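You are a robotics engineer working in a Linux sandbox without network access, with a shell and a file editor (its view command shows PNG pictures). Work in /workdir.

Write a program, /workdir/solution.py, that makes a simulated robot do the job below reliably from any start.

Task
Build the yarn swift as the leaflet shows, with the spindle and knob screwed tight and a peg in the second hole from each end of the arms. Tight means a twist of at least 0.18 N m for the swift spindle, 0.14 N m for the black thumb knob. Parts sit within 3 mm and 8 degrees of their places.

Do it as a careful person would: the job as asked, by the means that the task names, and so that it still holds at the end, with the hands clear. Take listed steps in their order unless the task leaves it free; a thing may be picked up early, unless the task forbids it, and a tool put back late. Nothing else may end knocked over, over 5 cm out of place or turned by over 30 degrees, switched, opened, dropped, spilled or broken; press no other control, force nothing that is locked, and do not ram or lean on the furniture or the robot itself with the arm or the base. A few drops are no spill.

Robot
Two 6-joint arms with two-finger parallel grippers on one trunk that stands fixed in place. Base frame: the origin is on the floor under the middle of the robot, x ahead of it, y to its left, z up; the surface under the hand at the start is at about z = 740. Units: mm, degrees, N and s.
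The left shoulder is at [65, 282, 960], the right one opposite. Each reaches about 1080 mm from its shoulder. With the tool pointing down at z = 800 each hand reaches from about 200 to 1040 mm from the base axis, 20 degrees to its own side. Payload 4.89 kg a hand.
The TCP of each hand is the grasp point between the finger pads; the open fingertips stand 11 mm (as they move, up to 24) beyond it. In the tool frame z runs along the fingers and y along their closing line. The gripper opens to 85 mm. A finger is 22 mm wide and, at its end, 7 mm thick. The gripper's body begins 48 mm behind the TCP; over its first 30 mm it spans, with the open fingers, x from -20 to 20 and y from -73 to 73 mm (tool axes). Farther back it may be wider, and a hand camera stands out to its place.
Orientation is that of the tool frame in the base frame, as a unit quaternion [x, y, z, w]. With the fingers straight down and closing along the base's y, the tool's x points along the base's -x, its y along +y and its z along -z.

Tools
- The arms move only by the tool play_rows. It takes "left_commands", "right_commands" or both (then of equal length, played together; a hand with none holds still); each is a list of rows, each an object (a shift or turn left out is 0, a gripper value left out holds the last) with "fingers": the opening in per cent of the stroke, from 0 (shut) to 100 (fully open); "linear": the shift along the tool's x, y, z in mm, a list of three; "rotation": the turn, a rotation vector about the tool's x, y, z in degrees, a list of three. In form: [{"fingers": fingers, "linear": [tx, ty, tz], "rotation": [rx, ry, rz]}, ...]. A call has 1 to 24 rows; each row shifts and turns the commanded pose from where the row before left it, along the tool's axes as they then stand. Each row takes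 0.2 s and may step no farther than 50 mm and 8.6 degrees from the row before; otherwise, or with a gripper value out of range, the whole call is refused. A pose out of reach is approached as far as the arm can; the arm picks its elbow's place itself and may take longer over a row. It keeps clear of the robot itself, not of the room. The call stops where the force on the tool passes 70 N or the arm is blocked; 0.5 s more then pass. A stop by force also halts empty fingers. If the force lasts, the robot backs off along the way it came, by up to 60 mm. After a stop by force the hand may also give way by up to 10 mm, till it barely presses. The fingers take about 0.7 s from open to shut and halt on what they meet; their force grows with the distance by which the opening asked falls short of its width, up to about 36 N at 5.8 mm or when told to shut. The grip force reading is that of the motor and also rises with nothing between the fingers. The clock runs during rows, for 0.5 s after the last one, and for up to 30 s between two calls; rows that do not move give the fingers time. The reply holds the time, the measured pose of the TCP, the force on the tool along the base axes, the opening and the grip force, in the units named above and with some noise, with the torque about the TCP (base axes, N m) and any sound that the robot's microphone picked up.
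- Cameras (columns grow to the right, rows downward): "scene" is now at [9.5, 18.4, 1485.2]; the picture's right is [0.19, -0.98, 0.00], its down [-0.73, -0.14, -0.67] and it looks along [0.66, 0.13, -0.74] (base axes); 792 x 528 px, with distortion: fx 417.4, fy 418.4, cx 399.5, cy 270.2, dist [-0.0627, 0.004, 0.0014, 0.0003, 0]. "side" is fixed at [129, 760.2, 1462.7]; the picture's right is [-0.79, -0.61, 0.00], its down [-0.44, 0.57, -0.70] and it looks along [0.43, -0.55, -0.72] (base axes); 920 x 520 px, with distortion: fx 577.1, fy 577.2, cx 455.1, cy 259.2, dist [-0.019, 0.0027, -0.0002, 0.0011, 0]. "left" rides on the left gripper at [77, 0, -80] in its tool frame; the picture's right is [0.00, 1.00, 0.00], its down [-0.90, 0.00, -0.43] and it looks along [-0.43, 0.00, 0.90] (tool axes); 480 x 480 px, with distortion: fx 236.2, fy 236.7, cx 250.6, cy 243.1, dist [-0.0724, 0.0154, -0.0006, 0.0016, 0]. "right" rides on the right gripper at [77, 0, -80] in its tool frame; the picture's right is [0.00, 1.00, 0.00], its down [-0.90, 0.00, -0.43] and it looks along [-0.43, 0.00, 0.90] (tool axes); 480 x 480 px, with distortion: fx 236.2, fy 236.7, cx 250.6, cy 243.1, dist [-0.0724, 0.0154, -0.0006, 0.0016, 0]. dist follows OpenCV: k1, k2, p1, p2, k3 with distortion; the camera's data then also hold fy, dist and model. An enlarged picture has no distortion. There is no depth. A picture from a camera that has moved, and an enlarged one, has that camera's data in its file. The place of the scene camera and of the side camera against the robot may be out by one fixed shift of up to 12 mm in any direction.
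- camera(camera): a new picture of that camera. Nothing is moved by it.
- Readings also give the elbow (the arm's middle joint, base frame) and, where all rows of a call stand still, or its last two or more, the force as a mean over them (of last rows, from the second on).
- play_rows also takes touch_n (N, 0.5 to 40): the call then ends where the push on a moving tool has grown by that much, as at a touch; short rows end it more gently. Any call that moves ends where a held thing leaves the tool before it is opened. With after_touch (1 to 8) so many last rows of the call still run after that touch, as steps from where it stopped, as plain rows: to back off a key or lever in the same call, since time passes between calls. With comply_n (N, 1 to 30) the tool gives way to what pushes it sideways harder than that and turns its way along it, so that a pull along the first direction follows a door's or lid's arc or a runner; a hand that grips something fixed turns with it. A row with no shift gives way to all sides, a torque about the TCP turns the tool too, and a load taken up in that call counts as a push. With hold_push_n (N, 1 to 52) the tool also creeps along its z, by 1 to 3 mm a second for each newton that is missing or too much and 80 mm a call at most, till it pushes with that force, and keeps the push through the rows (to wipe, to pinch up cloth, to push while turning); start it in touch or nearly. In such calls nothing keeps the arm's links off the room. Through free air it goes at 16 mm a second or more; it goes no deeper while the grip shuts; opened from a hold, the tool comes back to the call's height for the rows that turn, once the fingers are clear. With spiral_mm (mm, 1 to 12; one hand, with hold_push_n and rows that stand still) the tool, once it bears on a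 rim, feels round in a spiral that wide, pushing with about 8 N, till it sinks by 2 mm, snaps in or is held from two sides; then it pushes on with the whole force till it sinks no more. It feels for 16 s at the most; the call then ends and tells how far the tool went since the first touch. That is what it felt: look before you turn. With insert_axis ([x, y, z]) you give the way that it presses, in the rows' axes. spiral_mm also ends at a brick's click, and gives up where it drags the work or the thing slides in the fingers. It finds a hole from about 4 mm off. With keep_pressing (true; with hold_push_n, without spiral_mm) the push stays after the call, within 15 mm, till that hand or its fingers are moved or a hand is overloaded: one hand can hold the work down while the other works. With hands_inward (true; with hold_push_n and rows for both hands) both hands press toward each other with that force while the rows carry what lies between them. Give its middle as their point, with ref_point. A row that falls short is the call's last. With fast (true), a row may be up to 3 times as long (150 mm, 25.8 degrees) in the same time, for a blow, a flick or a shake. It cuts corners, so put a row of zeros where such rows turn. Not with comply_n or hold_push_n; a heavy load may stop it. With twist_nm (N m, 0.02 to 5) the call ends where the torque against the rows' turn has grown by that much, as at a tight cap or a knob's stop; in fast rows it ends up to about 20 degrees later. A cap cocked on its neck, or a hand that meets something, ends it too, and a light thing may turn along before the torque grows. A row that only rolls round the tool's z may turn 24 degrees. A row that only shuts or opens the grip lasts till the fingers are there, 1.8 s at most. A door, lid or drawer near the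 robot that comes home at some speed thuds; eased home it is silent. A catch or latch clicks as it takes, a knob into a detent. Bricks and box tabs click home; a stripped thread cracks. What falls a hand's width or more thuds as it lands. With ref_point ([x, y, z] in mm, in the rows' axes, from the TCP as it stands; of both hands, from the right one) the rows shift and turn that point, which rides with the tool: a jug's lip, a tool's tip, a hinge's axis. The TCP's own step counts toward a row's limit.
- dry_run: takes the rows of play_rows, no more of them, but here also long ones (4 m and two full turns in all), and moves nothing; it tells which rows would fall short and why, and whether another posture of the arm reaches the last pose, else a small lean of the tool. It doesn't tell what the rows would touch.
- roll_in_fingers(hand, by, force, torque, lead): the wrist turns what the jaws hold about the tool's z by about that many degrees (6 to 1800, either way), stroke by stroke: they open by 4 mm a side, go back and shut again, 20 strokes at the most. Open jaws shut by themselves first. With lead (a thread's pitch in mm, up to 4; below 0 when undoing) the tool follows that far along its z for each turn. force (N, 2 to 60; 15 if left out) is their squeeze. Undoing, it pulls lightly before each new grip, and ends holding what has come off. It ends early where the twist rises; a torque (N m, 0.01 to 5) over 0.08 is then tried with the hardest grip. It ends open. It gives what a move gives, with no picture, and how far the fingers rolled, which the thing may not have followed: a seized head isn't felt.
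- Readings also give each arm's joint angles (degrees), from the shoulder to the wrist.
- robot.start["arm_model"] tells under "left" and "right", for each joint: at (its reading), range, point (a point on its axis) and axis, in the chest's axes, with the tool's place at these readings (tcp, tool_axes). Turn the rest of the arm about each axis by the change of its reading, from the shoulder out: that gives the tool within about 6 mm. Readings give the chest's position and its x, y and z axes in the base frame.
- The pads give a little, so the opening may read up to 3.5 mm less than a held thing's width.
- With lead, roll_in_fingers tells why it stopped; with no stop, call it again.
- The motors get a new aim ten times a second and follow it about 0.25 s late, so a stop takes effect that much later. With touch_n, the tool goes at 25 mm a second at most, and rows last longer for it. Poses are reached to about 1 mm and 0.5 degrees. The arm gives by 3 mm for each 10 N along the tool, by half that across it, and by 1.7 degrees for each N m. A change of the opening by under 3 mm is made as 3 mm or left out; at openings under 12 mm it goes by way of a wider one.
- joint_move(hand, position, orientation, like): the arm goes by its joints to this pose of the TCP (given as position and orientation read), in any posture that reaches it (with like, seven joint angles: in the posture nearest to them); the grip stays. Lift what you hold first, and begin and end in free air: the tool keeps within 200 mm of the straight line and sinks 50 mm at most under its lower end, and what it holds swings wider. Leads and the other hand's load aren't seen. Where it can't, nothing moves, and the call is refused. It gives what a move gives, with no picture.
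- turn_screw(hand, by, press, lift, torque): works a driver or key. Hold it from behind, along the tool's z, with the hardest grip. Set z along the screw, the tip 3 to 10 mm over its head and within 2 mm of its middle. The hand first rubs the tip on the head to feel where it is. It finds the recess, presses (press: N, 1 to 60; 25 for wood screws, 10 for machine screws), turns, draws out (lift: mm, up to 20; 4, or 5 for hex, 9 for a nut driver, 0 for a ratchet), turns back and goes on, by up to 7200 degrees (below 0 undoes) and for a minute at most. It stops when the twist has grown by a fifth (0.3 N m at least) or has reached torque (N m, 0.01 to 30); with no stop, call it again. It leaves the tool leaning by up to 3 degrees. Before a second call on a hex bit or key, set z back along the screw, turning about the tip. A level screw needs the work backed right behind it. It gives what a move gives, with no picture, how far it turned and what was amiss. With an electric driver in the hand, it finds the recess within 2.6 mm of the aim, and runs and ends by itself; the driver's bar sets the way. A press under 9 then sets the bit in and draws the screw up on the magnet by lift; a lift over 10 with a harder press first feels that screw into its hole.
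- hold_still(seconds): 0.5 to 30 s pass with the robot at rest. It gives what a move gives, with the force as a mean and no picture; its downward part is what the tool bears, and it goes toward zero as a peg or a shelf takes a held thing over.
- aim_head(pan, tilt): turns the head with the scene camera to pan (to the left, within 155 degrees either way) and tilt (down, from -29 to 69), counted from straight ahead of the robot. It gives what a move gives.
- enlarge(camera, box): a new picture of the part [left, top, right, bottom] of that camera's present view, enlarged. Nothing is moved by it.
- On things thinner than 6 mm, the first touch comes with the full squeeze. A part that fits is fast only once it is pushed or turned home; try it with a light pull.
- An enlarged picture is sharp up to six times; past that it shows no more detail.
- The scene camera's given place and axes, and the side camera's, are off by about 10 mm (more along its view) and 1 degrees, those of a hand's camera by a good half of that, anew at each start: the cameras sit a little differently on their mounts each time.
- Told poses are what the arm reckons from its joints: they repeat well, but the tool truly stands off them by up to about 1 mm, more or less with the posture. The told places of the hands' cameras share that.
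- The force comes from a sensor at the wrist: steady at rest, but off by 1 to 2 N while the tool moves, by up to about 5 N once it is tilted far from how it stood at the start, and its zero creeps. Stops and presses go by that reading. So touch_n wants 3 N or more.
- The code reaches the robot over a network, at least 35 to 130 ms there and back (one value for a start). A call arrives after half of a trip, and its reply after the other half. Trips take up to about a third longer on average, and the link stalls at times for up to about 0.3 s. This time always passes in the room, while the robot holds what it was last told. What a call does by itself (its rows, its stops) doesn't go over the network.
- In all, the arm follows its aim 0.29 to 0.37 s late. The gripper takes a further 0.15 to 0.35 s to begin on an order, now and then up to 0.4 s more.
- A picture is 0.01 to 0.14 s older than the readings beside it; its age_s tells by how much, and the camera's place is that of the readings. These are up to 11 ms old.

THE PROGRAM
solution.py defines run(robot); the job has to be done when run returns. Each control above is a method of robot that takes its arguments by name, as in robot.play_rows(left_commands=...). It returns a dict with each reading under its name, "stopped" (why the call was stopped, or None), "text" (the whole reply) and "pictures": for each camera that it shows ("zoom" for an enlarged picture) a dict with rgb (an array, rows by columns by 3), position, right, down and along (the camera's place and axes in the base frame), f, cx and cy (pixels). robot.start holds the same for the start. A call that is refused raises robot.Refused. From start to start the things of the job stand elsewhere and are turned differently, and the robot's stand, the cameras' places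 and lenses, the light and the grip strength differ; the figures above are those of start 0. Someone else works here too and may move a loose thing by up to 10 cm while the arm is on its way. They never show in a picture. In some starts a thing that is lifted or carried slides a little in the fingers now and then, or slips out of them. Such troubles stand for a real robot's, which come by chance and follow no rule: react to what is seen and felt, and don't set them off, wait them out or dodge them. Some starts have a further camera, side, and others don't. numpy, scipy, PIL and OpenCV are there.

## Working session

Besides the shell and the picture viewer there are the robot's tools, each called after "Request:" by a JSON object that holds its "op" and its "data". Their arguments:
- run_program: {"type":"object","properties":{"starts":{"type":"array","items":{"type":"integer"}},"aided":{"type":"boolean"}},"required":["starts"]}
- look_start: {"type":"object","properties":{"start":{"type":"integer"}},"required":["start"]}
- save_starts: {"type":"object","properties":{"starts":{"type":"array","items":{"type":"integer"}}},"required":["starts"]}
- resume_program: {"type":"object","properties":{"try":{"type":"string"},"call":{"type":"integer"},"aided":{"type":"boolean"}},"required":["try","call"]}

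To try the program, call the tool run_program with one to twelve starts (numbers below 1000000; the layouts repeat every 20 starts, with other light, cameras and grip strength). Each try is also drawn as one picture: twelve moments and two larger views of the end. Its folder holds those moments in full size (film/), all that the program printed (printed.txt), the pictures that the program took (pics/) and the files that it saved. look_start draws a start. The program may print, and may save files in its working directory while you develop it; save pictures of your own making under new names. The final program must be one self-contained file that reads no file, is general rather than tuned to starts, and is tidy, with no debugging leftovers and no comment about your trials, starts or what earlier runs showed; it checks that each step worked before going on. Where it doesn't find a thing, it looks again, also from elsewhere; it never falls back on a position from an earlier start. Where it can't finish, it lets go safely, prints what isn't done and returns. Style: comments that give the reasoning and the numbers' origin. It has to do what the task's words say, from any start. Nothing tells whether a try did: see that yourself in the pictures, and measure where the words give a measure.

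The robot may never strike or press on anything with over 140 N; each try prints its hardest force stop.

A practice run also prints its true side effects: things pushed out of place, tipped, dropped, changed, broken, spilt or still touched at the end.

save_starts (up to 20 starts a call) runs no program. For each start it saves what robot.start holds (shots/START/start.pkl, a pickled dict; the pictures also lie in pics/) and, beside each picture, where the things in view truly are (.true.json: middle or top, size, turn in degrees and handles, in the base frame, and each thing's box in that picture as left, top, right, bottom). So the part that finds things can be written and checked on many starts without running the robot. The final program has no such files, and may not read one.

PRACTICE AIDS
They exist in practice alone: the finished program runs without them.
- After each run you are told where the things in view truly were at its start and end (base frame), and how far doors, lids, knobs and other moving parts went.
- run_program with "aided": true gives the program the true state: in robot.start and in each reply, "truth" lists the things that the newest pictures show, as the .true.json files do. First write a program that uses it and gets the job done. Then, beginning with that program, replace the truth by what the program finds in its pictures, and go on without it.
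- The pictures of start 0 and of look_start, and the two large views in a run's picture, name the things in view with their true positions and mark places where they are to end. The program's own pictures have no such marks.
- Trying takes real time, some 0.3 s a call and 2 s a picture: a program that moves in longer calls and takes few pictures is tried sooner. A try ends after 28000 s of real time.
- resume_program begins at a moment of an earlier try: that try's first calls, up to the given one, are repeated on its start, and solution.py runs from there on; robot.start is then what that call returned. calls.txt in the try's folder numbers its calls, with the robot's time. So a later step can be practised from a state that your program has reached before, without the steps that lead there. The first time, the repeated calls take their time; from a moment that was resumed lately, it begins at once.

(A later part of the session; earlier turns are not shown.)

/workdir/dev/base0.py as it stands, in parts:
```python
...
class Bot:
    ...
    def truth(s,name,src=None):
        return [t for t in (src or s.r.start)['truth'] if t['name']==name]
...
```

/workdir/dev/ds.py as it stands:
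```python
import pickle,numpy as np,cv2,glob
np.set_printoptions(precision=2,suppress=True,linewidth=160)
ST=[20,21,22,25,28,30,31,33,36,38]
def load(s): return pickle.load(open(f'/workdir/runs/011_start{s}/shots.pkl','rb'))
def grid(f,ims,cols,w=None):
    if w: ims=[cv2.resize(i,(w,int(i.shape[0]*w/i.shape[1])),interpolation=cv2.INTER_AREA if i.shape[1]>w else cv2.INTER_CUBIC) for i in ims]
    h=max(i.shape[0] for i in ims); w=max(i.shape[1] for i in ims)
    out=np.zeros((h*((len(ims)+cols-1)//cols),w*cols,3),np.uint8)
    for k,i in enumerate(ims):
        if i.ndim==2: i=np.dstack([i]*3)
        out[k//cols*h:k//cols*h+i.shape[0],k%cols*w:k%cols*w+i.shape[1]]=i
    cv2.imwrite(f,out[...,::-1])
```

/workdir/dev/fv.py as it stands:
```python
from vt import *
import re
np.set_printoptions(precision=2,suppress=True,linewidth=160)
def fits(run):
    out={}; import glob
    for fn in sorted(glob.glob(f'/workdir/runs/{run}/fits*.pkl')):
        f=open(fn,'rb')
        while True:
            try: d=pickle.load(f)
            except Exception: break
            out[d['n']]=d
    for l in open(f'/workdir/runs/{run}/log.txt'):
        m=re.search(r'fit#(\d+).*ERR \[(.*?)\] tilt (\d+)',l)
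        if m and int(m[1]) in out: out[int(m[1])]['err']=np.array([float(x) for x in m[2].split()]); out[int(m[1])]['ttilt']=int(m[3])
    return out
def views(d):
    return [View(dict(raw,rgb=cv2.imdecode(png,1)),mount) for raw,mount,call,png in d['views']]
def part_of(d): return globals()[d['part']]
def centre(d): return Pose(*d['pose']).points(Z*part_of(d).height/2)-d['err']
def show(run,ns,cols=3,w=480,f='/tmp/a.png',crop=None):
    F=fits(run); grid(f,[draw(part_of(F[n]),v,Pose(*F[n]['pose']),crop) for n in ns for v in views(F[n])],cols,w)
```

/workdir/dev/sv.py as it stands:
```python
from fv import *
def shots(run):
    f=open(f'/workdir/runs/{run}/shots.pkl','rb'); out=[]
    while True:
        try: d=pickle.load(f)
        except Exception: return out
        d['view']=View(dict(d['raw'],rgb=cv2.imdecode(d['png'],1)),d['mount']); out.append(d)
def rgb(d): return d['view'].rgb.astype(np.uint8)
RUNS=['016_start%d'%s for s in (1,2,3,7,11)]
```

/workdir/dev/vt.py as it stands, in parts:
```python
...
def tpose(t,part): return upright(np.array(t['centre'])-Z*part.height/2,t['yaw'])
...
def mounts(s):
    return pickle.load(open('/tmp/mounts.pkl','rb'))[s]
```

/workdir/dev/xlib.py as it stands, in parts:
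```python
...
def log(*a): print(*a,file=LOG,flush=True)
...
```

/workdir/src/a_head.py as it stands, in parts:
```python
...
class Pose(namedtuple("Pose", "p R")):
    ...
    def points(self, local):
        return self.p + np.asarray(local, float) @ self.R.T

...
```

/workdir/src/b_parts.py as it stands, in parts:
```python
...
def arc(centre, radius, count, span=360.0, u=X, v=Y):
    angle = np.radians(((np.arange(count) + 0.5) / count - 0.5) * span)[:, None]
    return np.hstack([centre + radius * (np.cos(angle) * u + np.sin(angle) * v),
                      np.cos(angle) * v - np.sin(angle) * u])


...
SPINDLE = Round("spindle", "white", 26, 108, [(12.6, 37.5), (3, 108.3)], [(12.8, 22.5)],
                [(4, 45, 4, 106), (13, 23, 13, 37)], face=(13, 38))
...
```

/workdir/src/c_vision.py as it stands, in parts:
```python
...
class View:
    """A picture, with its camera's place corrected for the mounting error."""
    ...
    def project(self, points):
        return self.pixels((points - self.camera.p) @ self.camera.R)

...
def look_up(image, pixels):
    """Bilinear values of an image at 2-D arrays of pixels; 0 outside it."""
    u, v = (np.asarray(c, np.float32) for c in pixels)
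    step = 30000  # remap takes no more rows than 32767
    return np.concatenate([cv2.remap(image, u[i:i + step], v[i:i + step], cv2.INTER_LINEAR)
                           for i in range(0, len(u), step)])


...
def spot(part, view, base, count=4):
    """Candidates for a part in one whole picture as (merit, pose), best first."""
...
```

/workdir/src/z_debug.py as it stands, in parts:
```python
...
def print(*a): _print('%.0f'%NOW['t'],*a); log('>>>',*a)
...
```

```bash
cd /workdir/dev && cat > w1.py <<'E'
from sv import *
for r in RUNS:
    S=shots(r)
    print(r,[(d['tag'],d['part']) for d in S])
ims=[]
for r in RUNS[:3]:
    for d in shots(r):
        if d['tag']=='watch': ims.append(rgb(d)[::-1,::-1])
print(ims[0].shape,len(ims))
grid('/tmp/a.png',ims[:12],4,450)
E
python3 w1.py
```

```text
016_start1 [('own', 'spindle'), ('watch', 'spindle'), ('own', 'spindle'), ('watch', 'spindle'), ('survey', 'spindle'), ('stereo', 'spindle'), ('stereo', 'spindle'), ('own', 'peg'), ('watch', 'peg'), ('own', 'peg'), ('watch', 'peg'), ('survey', 'peg'), ('stereo', 'peg'), ('stereo', 'peg'), ('survey', 'thumb knob'), ('stereo', 'thumb knob'), ('stereo', 'thumb knob'), ('survey', 'spacer'), ('stereo', 'spacer'), ('stereo', 'spacer'), ('own', 'peg'), ('watch', 'peg'), ('own', 'peg'), ('watch', 'peg'), ('survey', 'peg'), ('stereo', 'peg'), ('stereo', 'peg'), ('survey', 'brass washer'), ('stereo', 'brass washer'), ('stereo', 'brass washer'), ('survey', 'all'), ('survey', 'all')]
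016_start2 [('own', 'spindle'), ('watch', 'spindle'), ('own', 'spindle'), ('watch', 'spindle'), ('survey', 'spindle'), ('stereo', 'spindle'), ('stereo', 'spindle'), ('own', 'peg'), ('watch', 'peg'), ('own', 'peg'), ('watch', 'peg'), ('survey', 'peg'), ('stereo', 'peg'), ('stereo', 'peg'), ('survey', 'thumb knob'), ('stereo', 'thumb knob'), ('stereo', 'thumb knob'), ('survey', 'spacer'), ('stereo', 'spacer'), ('stereo', 'spacer'), ('own', 'peg'), ('watch', 'peg'), ('own', 'peg'), ('watch', 'peg'), ('survey', 'peg'), ('stereo', 'peg'), ('stereo', 'peg'), ('survey', 'brass washer'), ('stereo', 'brass washer'), ('stereo', 'brass washer'), ('survey', 'all'), ('survey', 'all')]
016_start3 [('survey', 'spindle'), ('own', 'peg'), ('watch', 'peg'), ('own', 'peg'), ('watch', 'peg'), ('survey', 'peg'), ('stereo', 'peg'), ('stereo', 'peg'), ('survey', 'thumb knob'), ('stereo', 'thumb knob'), ('stereo', 'thumb knob'), ('survey', 'spacer'), ('stereo', 'spacer'), ('stereo', 'spacer'), ('own', 'peg'), ('watch', 'peg'), ('own', 'peg'), ('watch', 'peg'), ('survey', 'peg'), ('stereo', 'peg'), ('stereo', 'peg'), ('survey', 'brass washer'), ('stereo', 'brass washer'), ('stereo', 'brass washer'), ('survey', 'all'), ('survey', 'all')]
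016_start7 [('own', 'spindle'), ('watch', 'spindle'), ('own', 'spindle'), ('watch', 'spindle'), ('survey', 'spindle'), ('stereo', 'spindle'), ('stereo', 'spindle'), ('own', 'peg'), ('watch', 'peg'), ('own', 'peg'), ('watch', 'peg'), ('survey', 'peg'), ('survey', 'thumb knob'), ('stereo', 'thumb knob'), ('stereo', 'thumb knob'), ('survey', 'spacer'), ('stereo', 'spacer'), ('stereo', 'spacer'), ('own', 'peg'), ('watch', 'peg'), ('own', 'peg'), ('watch', 'peg'), ('survey', 'peg'), ('stereo', 'peg'), ('stereo', 'peg'), ('survey', 'brass washer'), ('stereo', 'brass washer'), ('stereo', 'brass washer'), ('survey', 'all'), ('survey', 'all')]
016_start11 [('own', 'spindle'), ('watch', 'spindle'), ('own', 'spindle'), ('watch', 'spindle'), ('survey', 'spindle'), ('stereo', 'spindle'), ('stereo', 'spindle'), ('own', 'peg'), ('watch', 'peg'), ('own', 'peg'), ('watch', 'peg'), ('survey', 'peg'), ('stereo', 'peg'), ('stereo', 'peg'), ('survey', 'thumb knob'), ('stereo', 'thumb knob'), ('stereo', 'thumb knob'), ('survey', 'spacer'), ('stereo', 'spacer'), ('stereo', 'spacer'), ('own', 'peg'), ('watch', 'peg'), ('own', 'peg'), ('watch', 'peg'), ('survey', 'peg'), ('stereo', 'peg'), ('stereo', 'peg'), ('survey', 'brass washer'), ('stereo', 'brass washer'), ('stereo', 'brass washer'), ('survey', 'all'), ('survey', 'all')]
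(480, 480, 3) 16
```

View /tmp/a.png

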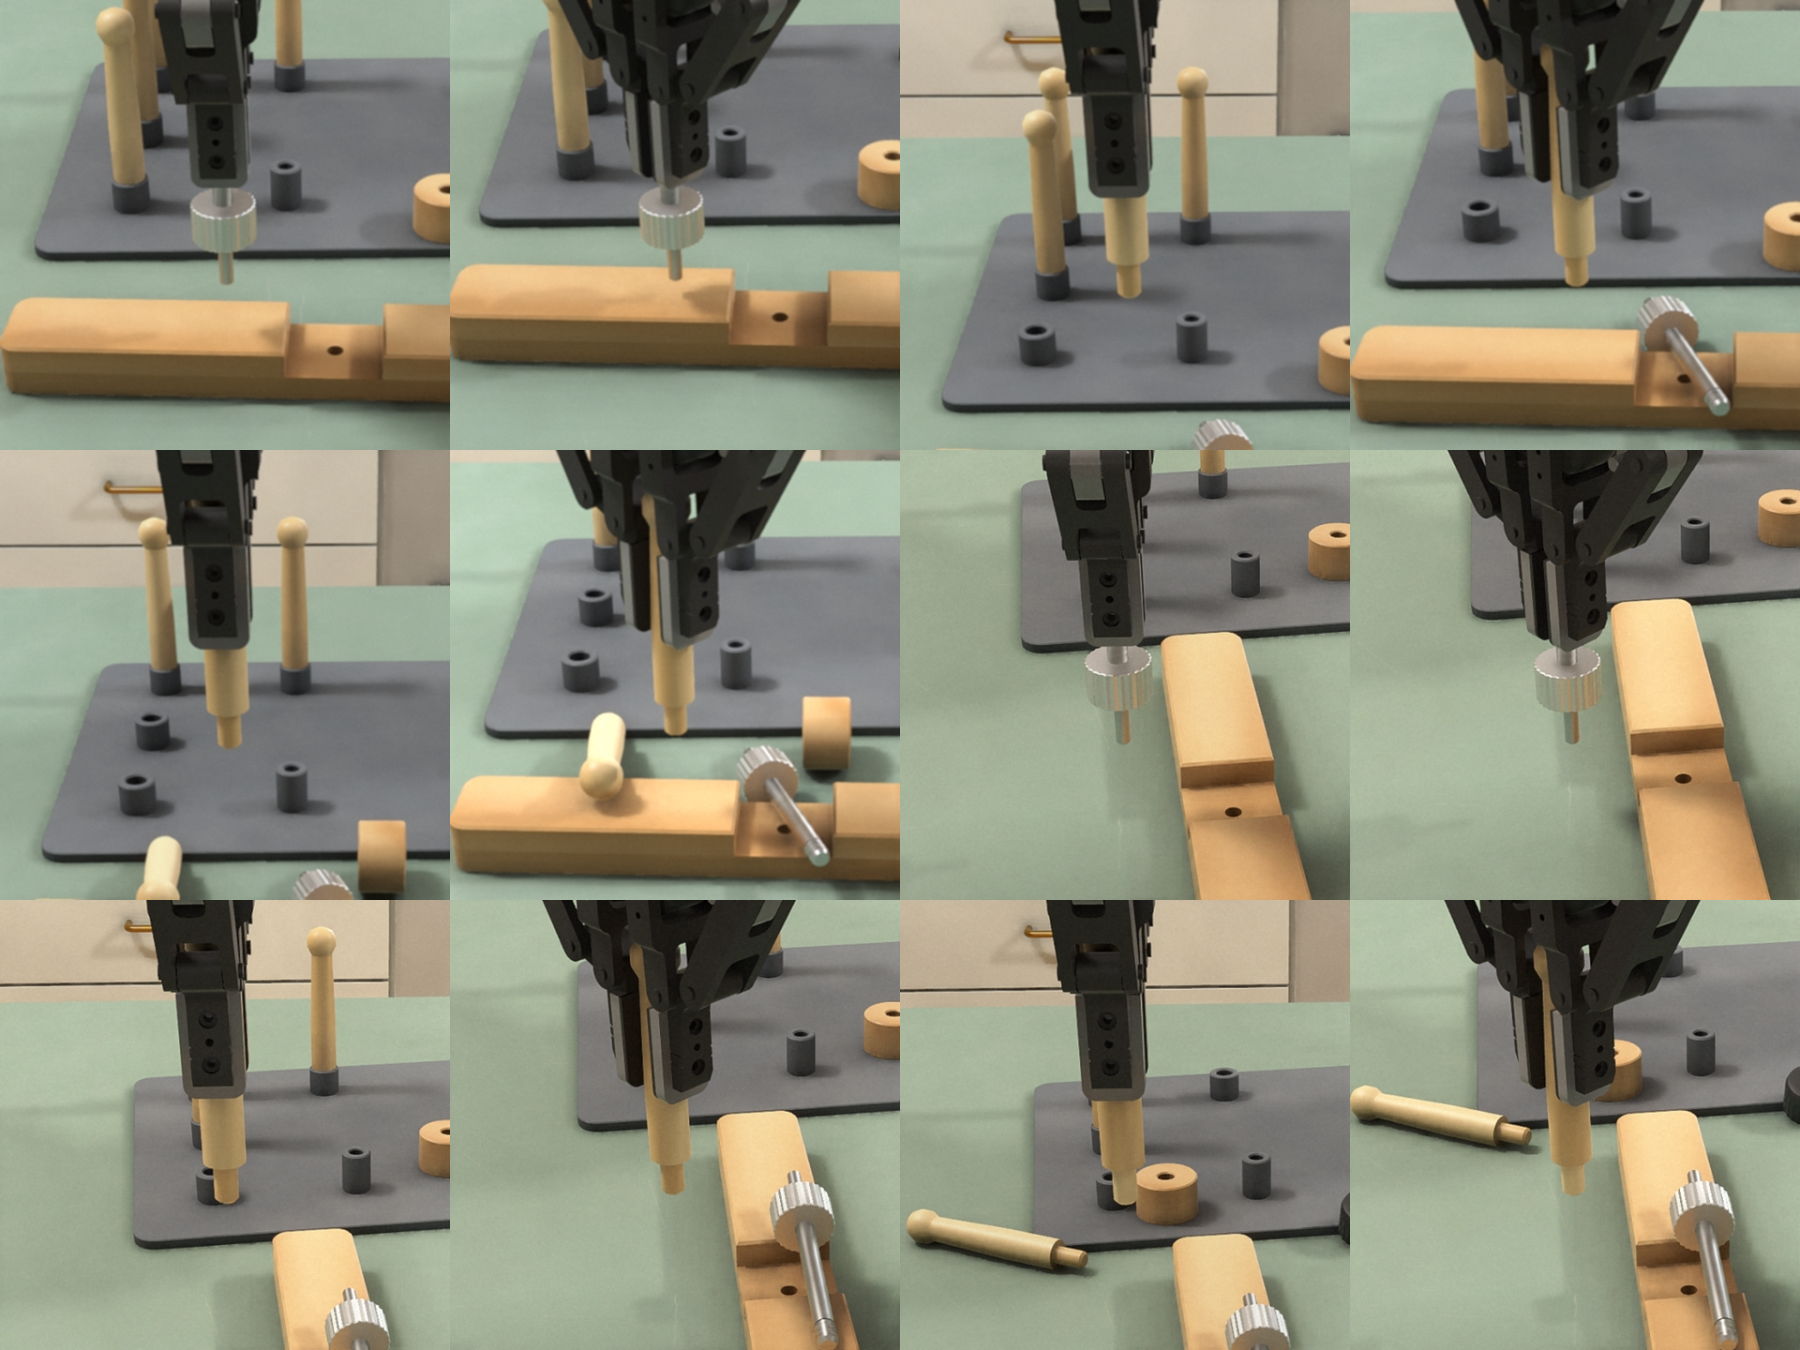

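```bash
cd /workdir/dev && cat > w2.py <<'E'
from sv import *
ims=[]
for r in RUNS:
    S=[d for d in shots(r) if d['tag']=='survey']
    ims+= [rgb(S[0])[:300],rgb(S[-2])[:300],rgb(S[-1])[:300]]
    print(r,[(t['name'].replace('swift ',''),[int(c) for c in t['centre']],t['yaw'],t['tilt']) for t in S[-1]['truth'] if any(k in t['name'] for k in ('peg','spindle','knob','spacer','washer'))])
grid('/tmp/a.png',ims,3,640)
E
python3 w2.py; grep spindle ../runs/016_start3/log.txt
```

```text
016_start1 [('wooden spacer', [585, -56, 757], -91.0, 90), ('brass washer', [562, -137, 750], 94.0, 0), ('yarn peg', [686, -31, 764], 8.0, 74), ('yarn peg', [679, -112, 753], -178.0, 92), ('yarn peg', [711, -274, 800], -89.0, 0), ('yarn peg', [631, -275, 800], -89.0, 0), ('spindle', [606, 0, 757], -161.0, 83), ('black thumb knob', [507, -167, 761], -27.0, 90)]
016_start2 [('wooden spacer', [717, -42, 757], -10.0, 0), ('brass washer', [590, 29, 744], -84.0, 0), ('yarn peg', [805, -6, 749], -113.0, 89), ('yarn peg', [756, -128, 800], -83.0, 0), ('yarn peg', [765, -202, 800], -83.0, 0), ('yarn peg', [694, -109, 755], -9.0, 89), ('spindle', [668, 164, 774], 29.0, 96), ('black thumb knob', [609, -16, 754], -109.0, 16)]
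016_start3 [('wooden spacer', [526, -78, 757], 99.0, 0), ('brass washer', [482, -26, 750], -163.0, 0), ('yarn peg', [430, 35, 748], -148.0, 89), ('yarn peg', [610, -37, 754], -167.0, 91), ('yarn peg', [664, -190, 800], -86.0, 0), ('yarn peg', [584, -196, 800], -86.0, 0), ('spindle', [573, -47, 801], -86.0, 0), ('black thumb knob', [512, -15, 756], -15.0, 0)]
016_start7 [('wooden spacer', [531, -337, 757], 73.0, 0), ('brass washer', [515, -185, 744], -54.0, 0), ('yarn peg', [662, -171, 793], -88.0, 0), ('yarn peg', [710, -350, 800], -90.0, 0), ('yarn peg', [710, -425, 800], -90.0, 0), ('yarn peg', [616, -317, 755], -165.0, 89), ('spindle', [611, -32, 759], -139.0, 78), ('black thumb knob', [607, -178, 755], 175.0, 90)]
016_start11 [('wooden spacer', [596, -125, 757], -165.0, 0), ('brass washer', [593, -282, 744], 98.0, 0), ('yarn peg', [767, 118, 749], -155.0, 89), ('yarn peg', [839, -138, 800], -97.0, 0), ('yarn peg', [830, -212, 800], -97.0, 0), ('yarn peg', [751, -202, 800], -97.0, 0), ('spindle', [727, 214, 756], 168.0, 83), ('black thumb knob', [689, 35, 878], -4.0, 14)]
trouble spindle the spindle is nowhere to be seen
```

View /tmp/a.png

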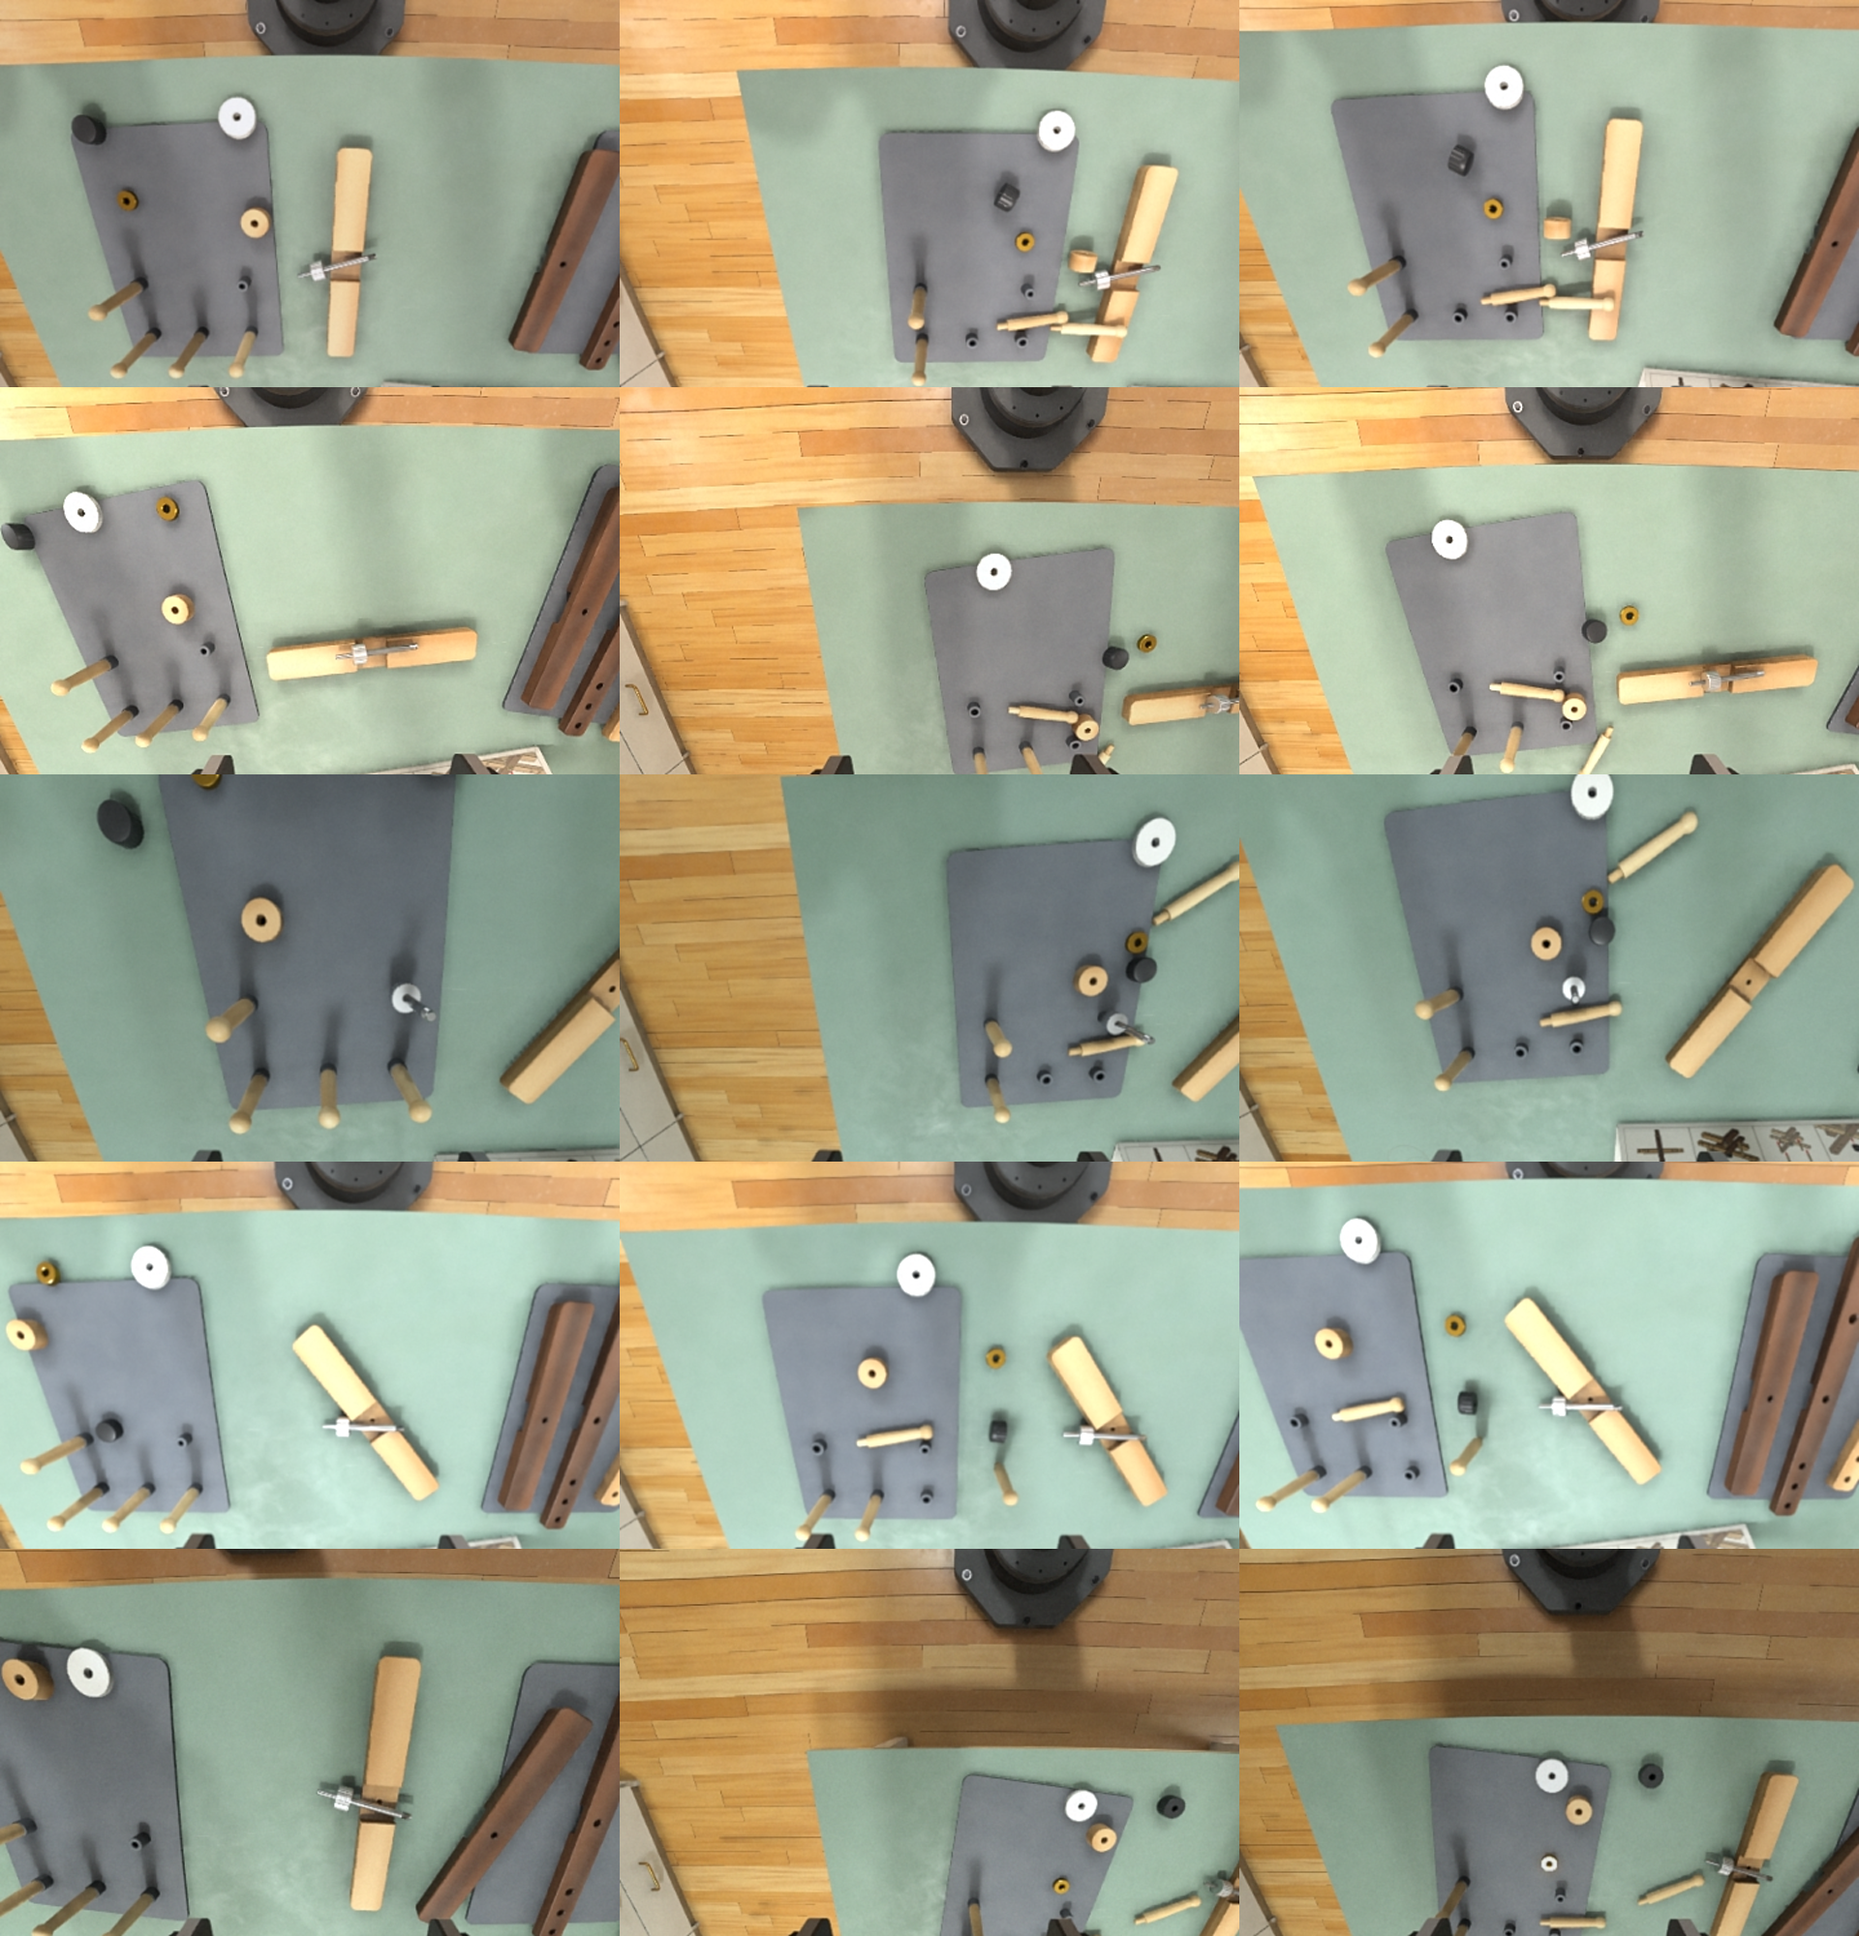

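```bash
cd /workdir/dev && cat > w3.py <<'E'
from sv import *
for r in RUNS:
    for d in [d for d in shots(r) if d['tag']=='survey'][:1]+[d for d in shots(r) if d['tag']=='survey'][-2:]:
        v=d['view']; t=truth(d['truth'],'spindle')
        red, green, blue = cv2.split(np.log(cv2.GaussianBlur(v.rgb, (0, 0), 0.9) + 8))
        tone = np.dstack([green, red - blue, green - (red + blue) / 2])
        greenish = (tone[..., 2] > 0.07) & (red < green + 0.03) & (green > 4.2)
        med=np.median(tone[greenish], axis=0); tone-=med
        if r=='016_start3':
            p=np.array([573,-47,747.])
            for nm,pts in (('collar',arc(p+Z*38,9,8)[:,:3]),('board',arc(p+X*-40,9,4)[:,:3])):
                print(nm,look_up(tone,v.project(pts[None]))[0].T)
            print(med,[(round(m,2),p.p) for m,p in spot(SPINDLE,v,747)])
E
python3 w3.py; cat col.py | head -40; cat t3.py | head -40
```

```text
collar [[ 0.07  0.28  0.33  0.32  0.13 -0.71  0.12 -0.11]
 [ 0.06  0.04  0.03  0.04  0.02  0.01  0.05  0.06]
 [-0.11 -0.11 -0.11 -0.11 -0.11 -0.11 -0.11 -0.11]]
board [[-0.39 -0.51 -0.66 -0.53]
 [-0.05 -0.04 -0.03 -0.04]
 [-0.11 -0.11 -0.11 -0.11]]
[ 5.12 -0.07  0.13] [(0.34, array([573.56, -47.29, 747.  ]))]
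collar [[-0.06  0.08  0.13  0.09  0.04 -0.48 -0.11 -0.14]
 [ 0.05  0.05  0.04  0.05  0.05  0.09  0.04  0.04]
 [-0.11 -0.11 -0.11 -0.11 -0.11 -0.1  -0.11 -0.1 ]]
board [[-0.08 -0.48 -0.67 -0.6 ]
 [ 0.37  0.21 -0.02 -0.04]
 [-0.08 -0.1  -0.11 -0.11]]
[ 5.16 -0.07  0.13] [(0.23, array([574.26, -48.33, 747.  ]))]
collar [[ 0.22  0.37  0.38  0.11 -0.04  0.36  0.27  0.1 ]
 [ 0.04  0.04  0.06  0.03  0.04  0.05  0.04  0.05]
 [-0.11 -0.11 -0.12 -0.12 -0.11 -0.12 -0.11 -0.11]]
board [[-0.52 -0.58 -0.67 -0.59]
 [-0.03 -0.03 -0.03 -0.04]
 [-0.11 -0.11 -0.12 -0.11]]
[ 5.19 -0.07  0.13] [(0.54, array([573.27, -47.74, 747.  ])), (0.14, array([784.44,  62.05, 747.  ]))]
from ds import *
def proj(p,P):
    A=np.c_[p['right'],p['down'],p['along']]; q=(P-p['position'])@A; a,b=q[...,0]/q[...,2],q[...,1]/q[...,2]
    if 'dist' in p:
        k1,k2,p1,p2,_=p['dist']; r=a*a+b*b; k=1+k1*r+k2*r*r; a,b=a*k,b*k
    return np.stack([a*p['f']+p['cx'],b*p.get('fy',p['f'])+p['cy']],-1)
def feat(rgb):
    L=np.log(cv2.GaussianBlur(rgb.astype(np.float32),(0,0),1)+8)
    f=np.dstack([L[...,1],L[...,0]-L[...,2],L[...,1]-(L[...,0]+L[...,2])/2])
    m=(f[...,2]>0.08)&(L[...,0]<L[...,1]+0.02)&(rgb[...,1]>60)
    t=np.median(f[m],0); return f-t,t
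S={}
for s in ST:
    D=load(s); T=D[-1]['T']
    for d in D[:-1]:
        p=d['pic']
        if 'dist' not in p: continue
        f,t=feat(p['rgb']); S.setdefault('tableabs',[]).append(t)
        for th in T:
            n=th['name']; c=np.array(th['centre']); a=np.radians(th['yaw']); e=np.array([np.cos(a),np.sin(a),0])
            if 'foot' in n or 'arm' in n: P=c+[0,0,th['size'][2]/2]+np.array([-110,-70,-45,45,70,110])[:,None]*e
            elif 'peg' in n: P=c+np.array([[0,0,44],[0,0,20],[0,0,0]])
            elif 'spindle' in n: P=c+np.array([[-8,0,-16],[0,8,-16],[0,-8,-16]])
            elif 'board' in n: P=np.r_[c[:2],746]+np.array([[0,35,0],[0,-35,0]]) if c[1]<0 else np.zeros((0,3))
            elif 'leaf' in n: continue
            else: r=(th['size'][0]/2+5)/2; P=c+[0,0,th['size'][2]/2]+r*np.array([[1,0,0],[-1,0,0],[0,1,0],[0,-1,0]])
            for u,v in proj(p,P):
                if 2<u<478 and 2<v<280: S.setdefault(n,[]).append(f[int(v+.5),int(u+.5)])
for n,v in S.items(): print('%22s'%n,len(v),*[np.percentile(np.array(v)[:,k],[10,25,50,75,90]) for k in range(3)])
from vt import *
ims=[]
for s in ST:
    D=load(s); T=D[-1]['T']; M=mounts(s)
    for d in D[:-1]:
        if not(d['tag']=='survey' and d['h']=='right' or d['tag']=='board'): continue
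        v=View(d['pic'],M[d['h']]); t=tpose(truth(T,'knob')[0],KNOB); u=v.project(t.points(Z*15))
        im=cv2.getRectSubPix(d['pic']['rgb'],(50,50),(float(u[0]),float(u[1]))); m=cv2.getRectSubPix(v.mask('black'),(50,50),(float(u[0]),float(u[1])))
        ims+=[np.vstack([im,np.dstack([(m*255).astype(np.uint8)]*3)])]
grid('/tmp/a.png',ims,10,150)
```

```bash
cd /workdir/dev && cat > w4.py <<'E'
from sv import *
def tones(v):
    red, green, blue = cv2.split(np.log(cv2.GaussianBlur(v.rgb, (0, 0), 0.9) + 8))
    tone = np.dstack([green, red - blue, green - (red + blue) / 2])
    greenish = (tone[..., 2] > 0.07) & (red < green + 0.03) & (green > 4.2)
    return tone-np.median(tone[greenish], axis=0)
print(os.path.exists('/tmp/mounts.pkl'))
for s in ST:
    D=load(s); T=D[-1]['T']
    for d in D[:-1]:
        if d['h']!='right' or 'dist' not in d['pic'] or d['tag'] not in('survey','board'): continue
        v=View(d['pic'],np.zeros(6)); t=tones(v)[:290]
        n=(abs(t[...,1])<0.16)&(t[...,2]<-0.06)&(t[...,2]>-0.17)
        p=tpose(truth(T,'spindle')[0],SPINDLE); u,w=v.project(p.points(Z*38)); u,w=int(u),int(w)
        print(s,d['tag'],'board',np.percentile(t[n][:,0],[10,50,90]),'collar',np.sort(t[max(w-9,0):w+9,u-9:u+9,0][n[max(w-9,0):w+9,u-9:u+9]])[::-1][[3,20,40]] if w<280 else '')
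E
python3 w4.py; head -30 t1.py
```

```text
True
20 survey board [-1.03 -0.36 -0.25] collar [0.3  0.26 0.2 ]
20 board board [-0.55 -0.34 -0.25] collar [0.32 0.3  0.28]
21 survey board [-0.95 -0.34 -0.21] collar [0.33 0.28 0.22]
21 board board [-0.54 -0.33 -0.25] collar [0.35 0.34 0.31]
22 survey board [-1.   -0.35 -0.25] collar [0.37 0.29 0.17]
22 board board [-0.52 -0.33 -0.25] collar [0.43 0.41 0.37]
25 survey board [-0.83 -0.39  0.02] collar [0.31 0.24 0.11]
25 board board [-0.58 -0.36 -0.29] collar [0.24 0.24 0.22]
28 survey board [-1.07 -0.38 -0.25] collar [0.29 0.26 0.22]
28 board board [-0.54 -0.36 -0.27] collar [0.3  0.29 0.26]
30 survey board [-0.89 -0.37 -0.27] collar [0.38 0.35 0.27]
30 board board [-0.53 -0.33 -0.27] collar [0.39 0.37 0.33]
31 survey board [-1.02 -0.34 -0.25] collar [0.29 0.24 0.14]
31 board board [-0.53 -0.33 -0.25] collar [0.32 0.31 0.29]
33 survey board [-0.95 -0.36 -0.26] collar [0.3  0.28 0.23]
33 board board [-0.48 -0.32 -0.27] collar [0.31 0.3  0.28]
36 survey board [-0.87 -0.38 -0.09] collar [0.31 0.28 0.25]
36 board board [-0.51 -0.37 -0.29] collar [0.36 0.35 0.31]
38 survey board [-0.88 -0.38 -0.26] collar [0.25 0.22 0.18]
38 board board [-0.53 -0.35 -0.27] collar [0.28 0.26 0.24]
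from vt import *
M={}
for s in ST:
    D=load(s); T=D[-1]['T']; t=truth(T,'notched')[0]; M[s]={}
    for h in ('left','right'):
        t0=time.time(); V=[View(d['pic'],np.zeros(6)) for d in D if d['tag']=='cal' and d['h']==h]; marks=[];Q=[]
        for v in V:
            g=upright(np.array(t['centre'])-Z*12)
            p,q=fit(FOOT_HOLE,[v],g,(14,14,0,0,0,0),effort=1500); p,q=fit(FOOT_HOLE,[v],p,(2,2,12,0,0,0),frame=Pose(p.points(Z*12),v.camera.R),effort=300); Q.append(q)
            marks.append(np.array(v.project(p.points(Z*12))))
        m,P,res=solve_mount(V,marks); M[s][h]=m
        print(s,h,m,P-t['centre'],res,'q %.2f'%min(Q),'%.1fs'%(time.time()-t0))
pickle.dump(M,open('/tmp/mounts.pkl','wb'))
```

```bash
cd /workdir/dev && cat > w5.py <<'E'
from sv import *
ims=[]
for r in RUNS:
    for d in shots(r):
        if d['tag']=='stereo' and d['part']!='brass washer': ims.append(rgb(d))
print(len(ims))
grid('/tmp/a.png',ims[::2][:24],6,320)
E
python3 w5.py
```

```text
46
```

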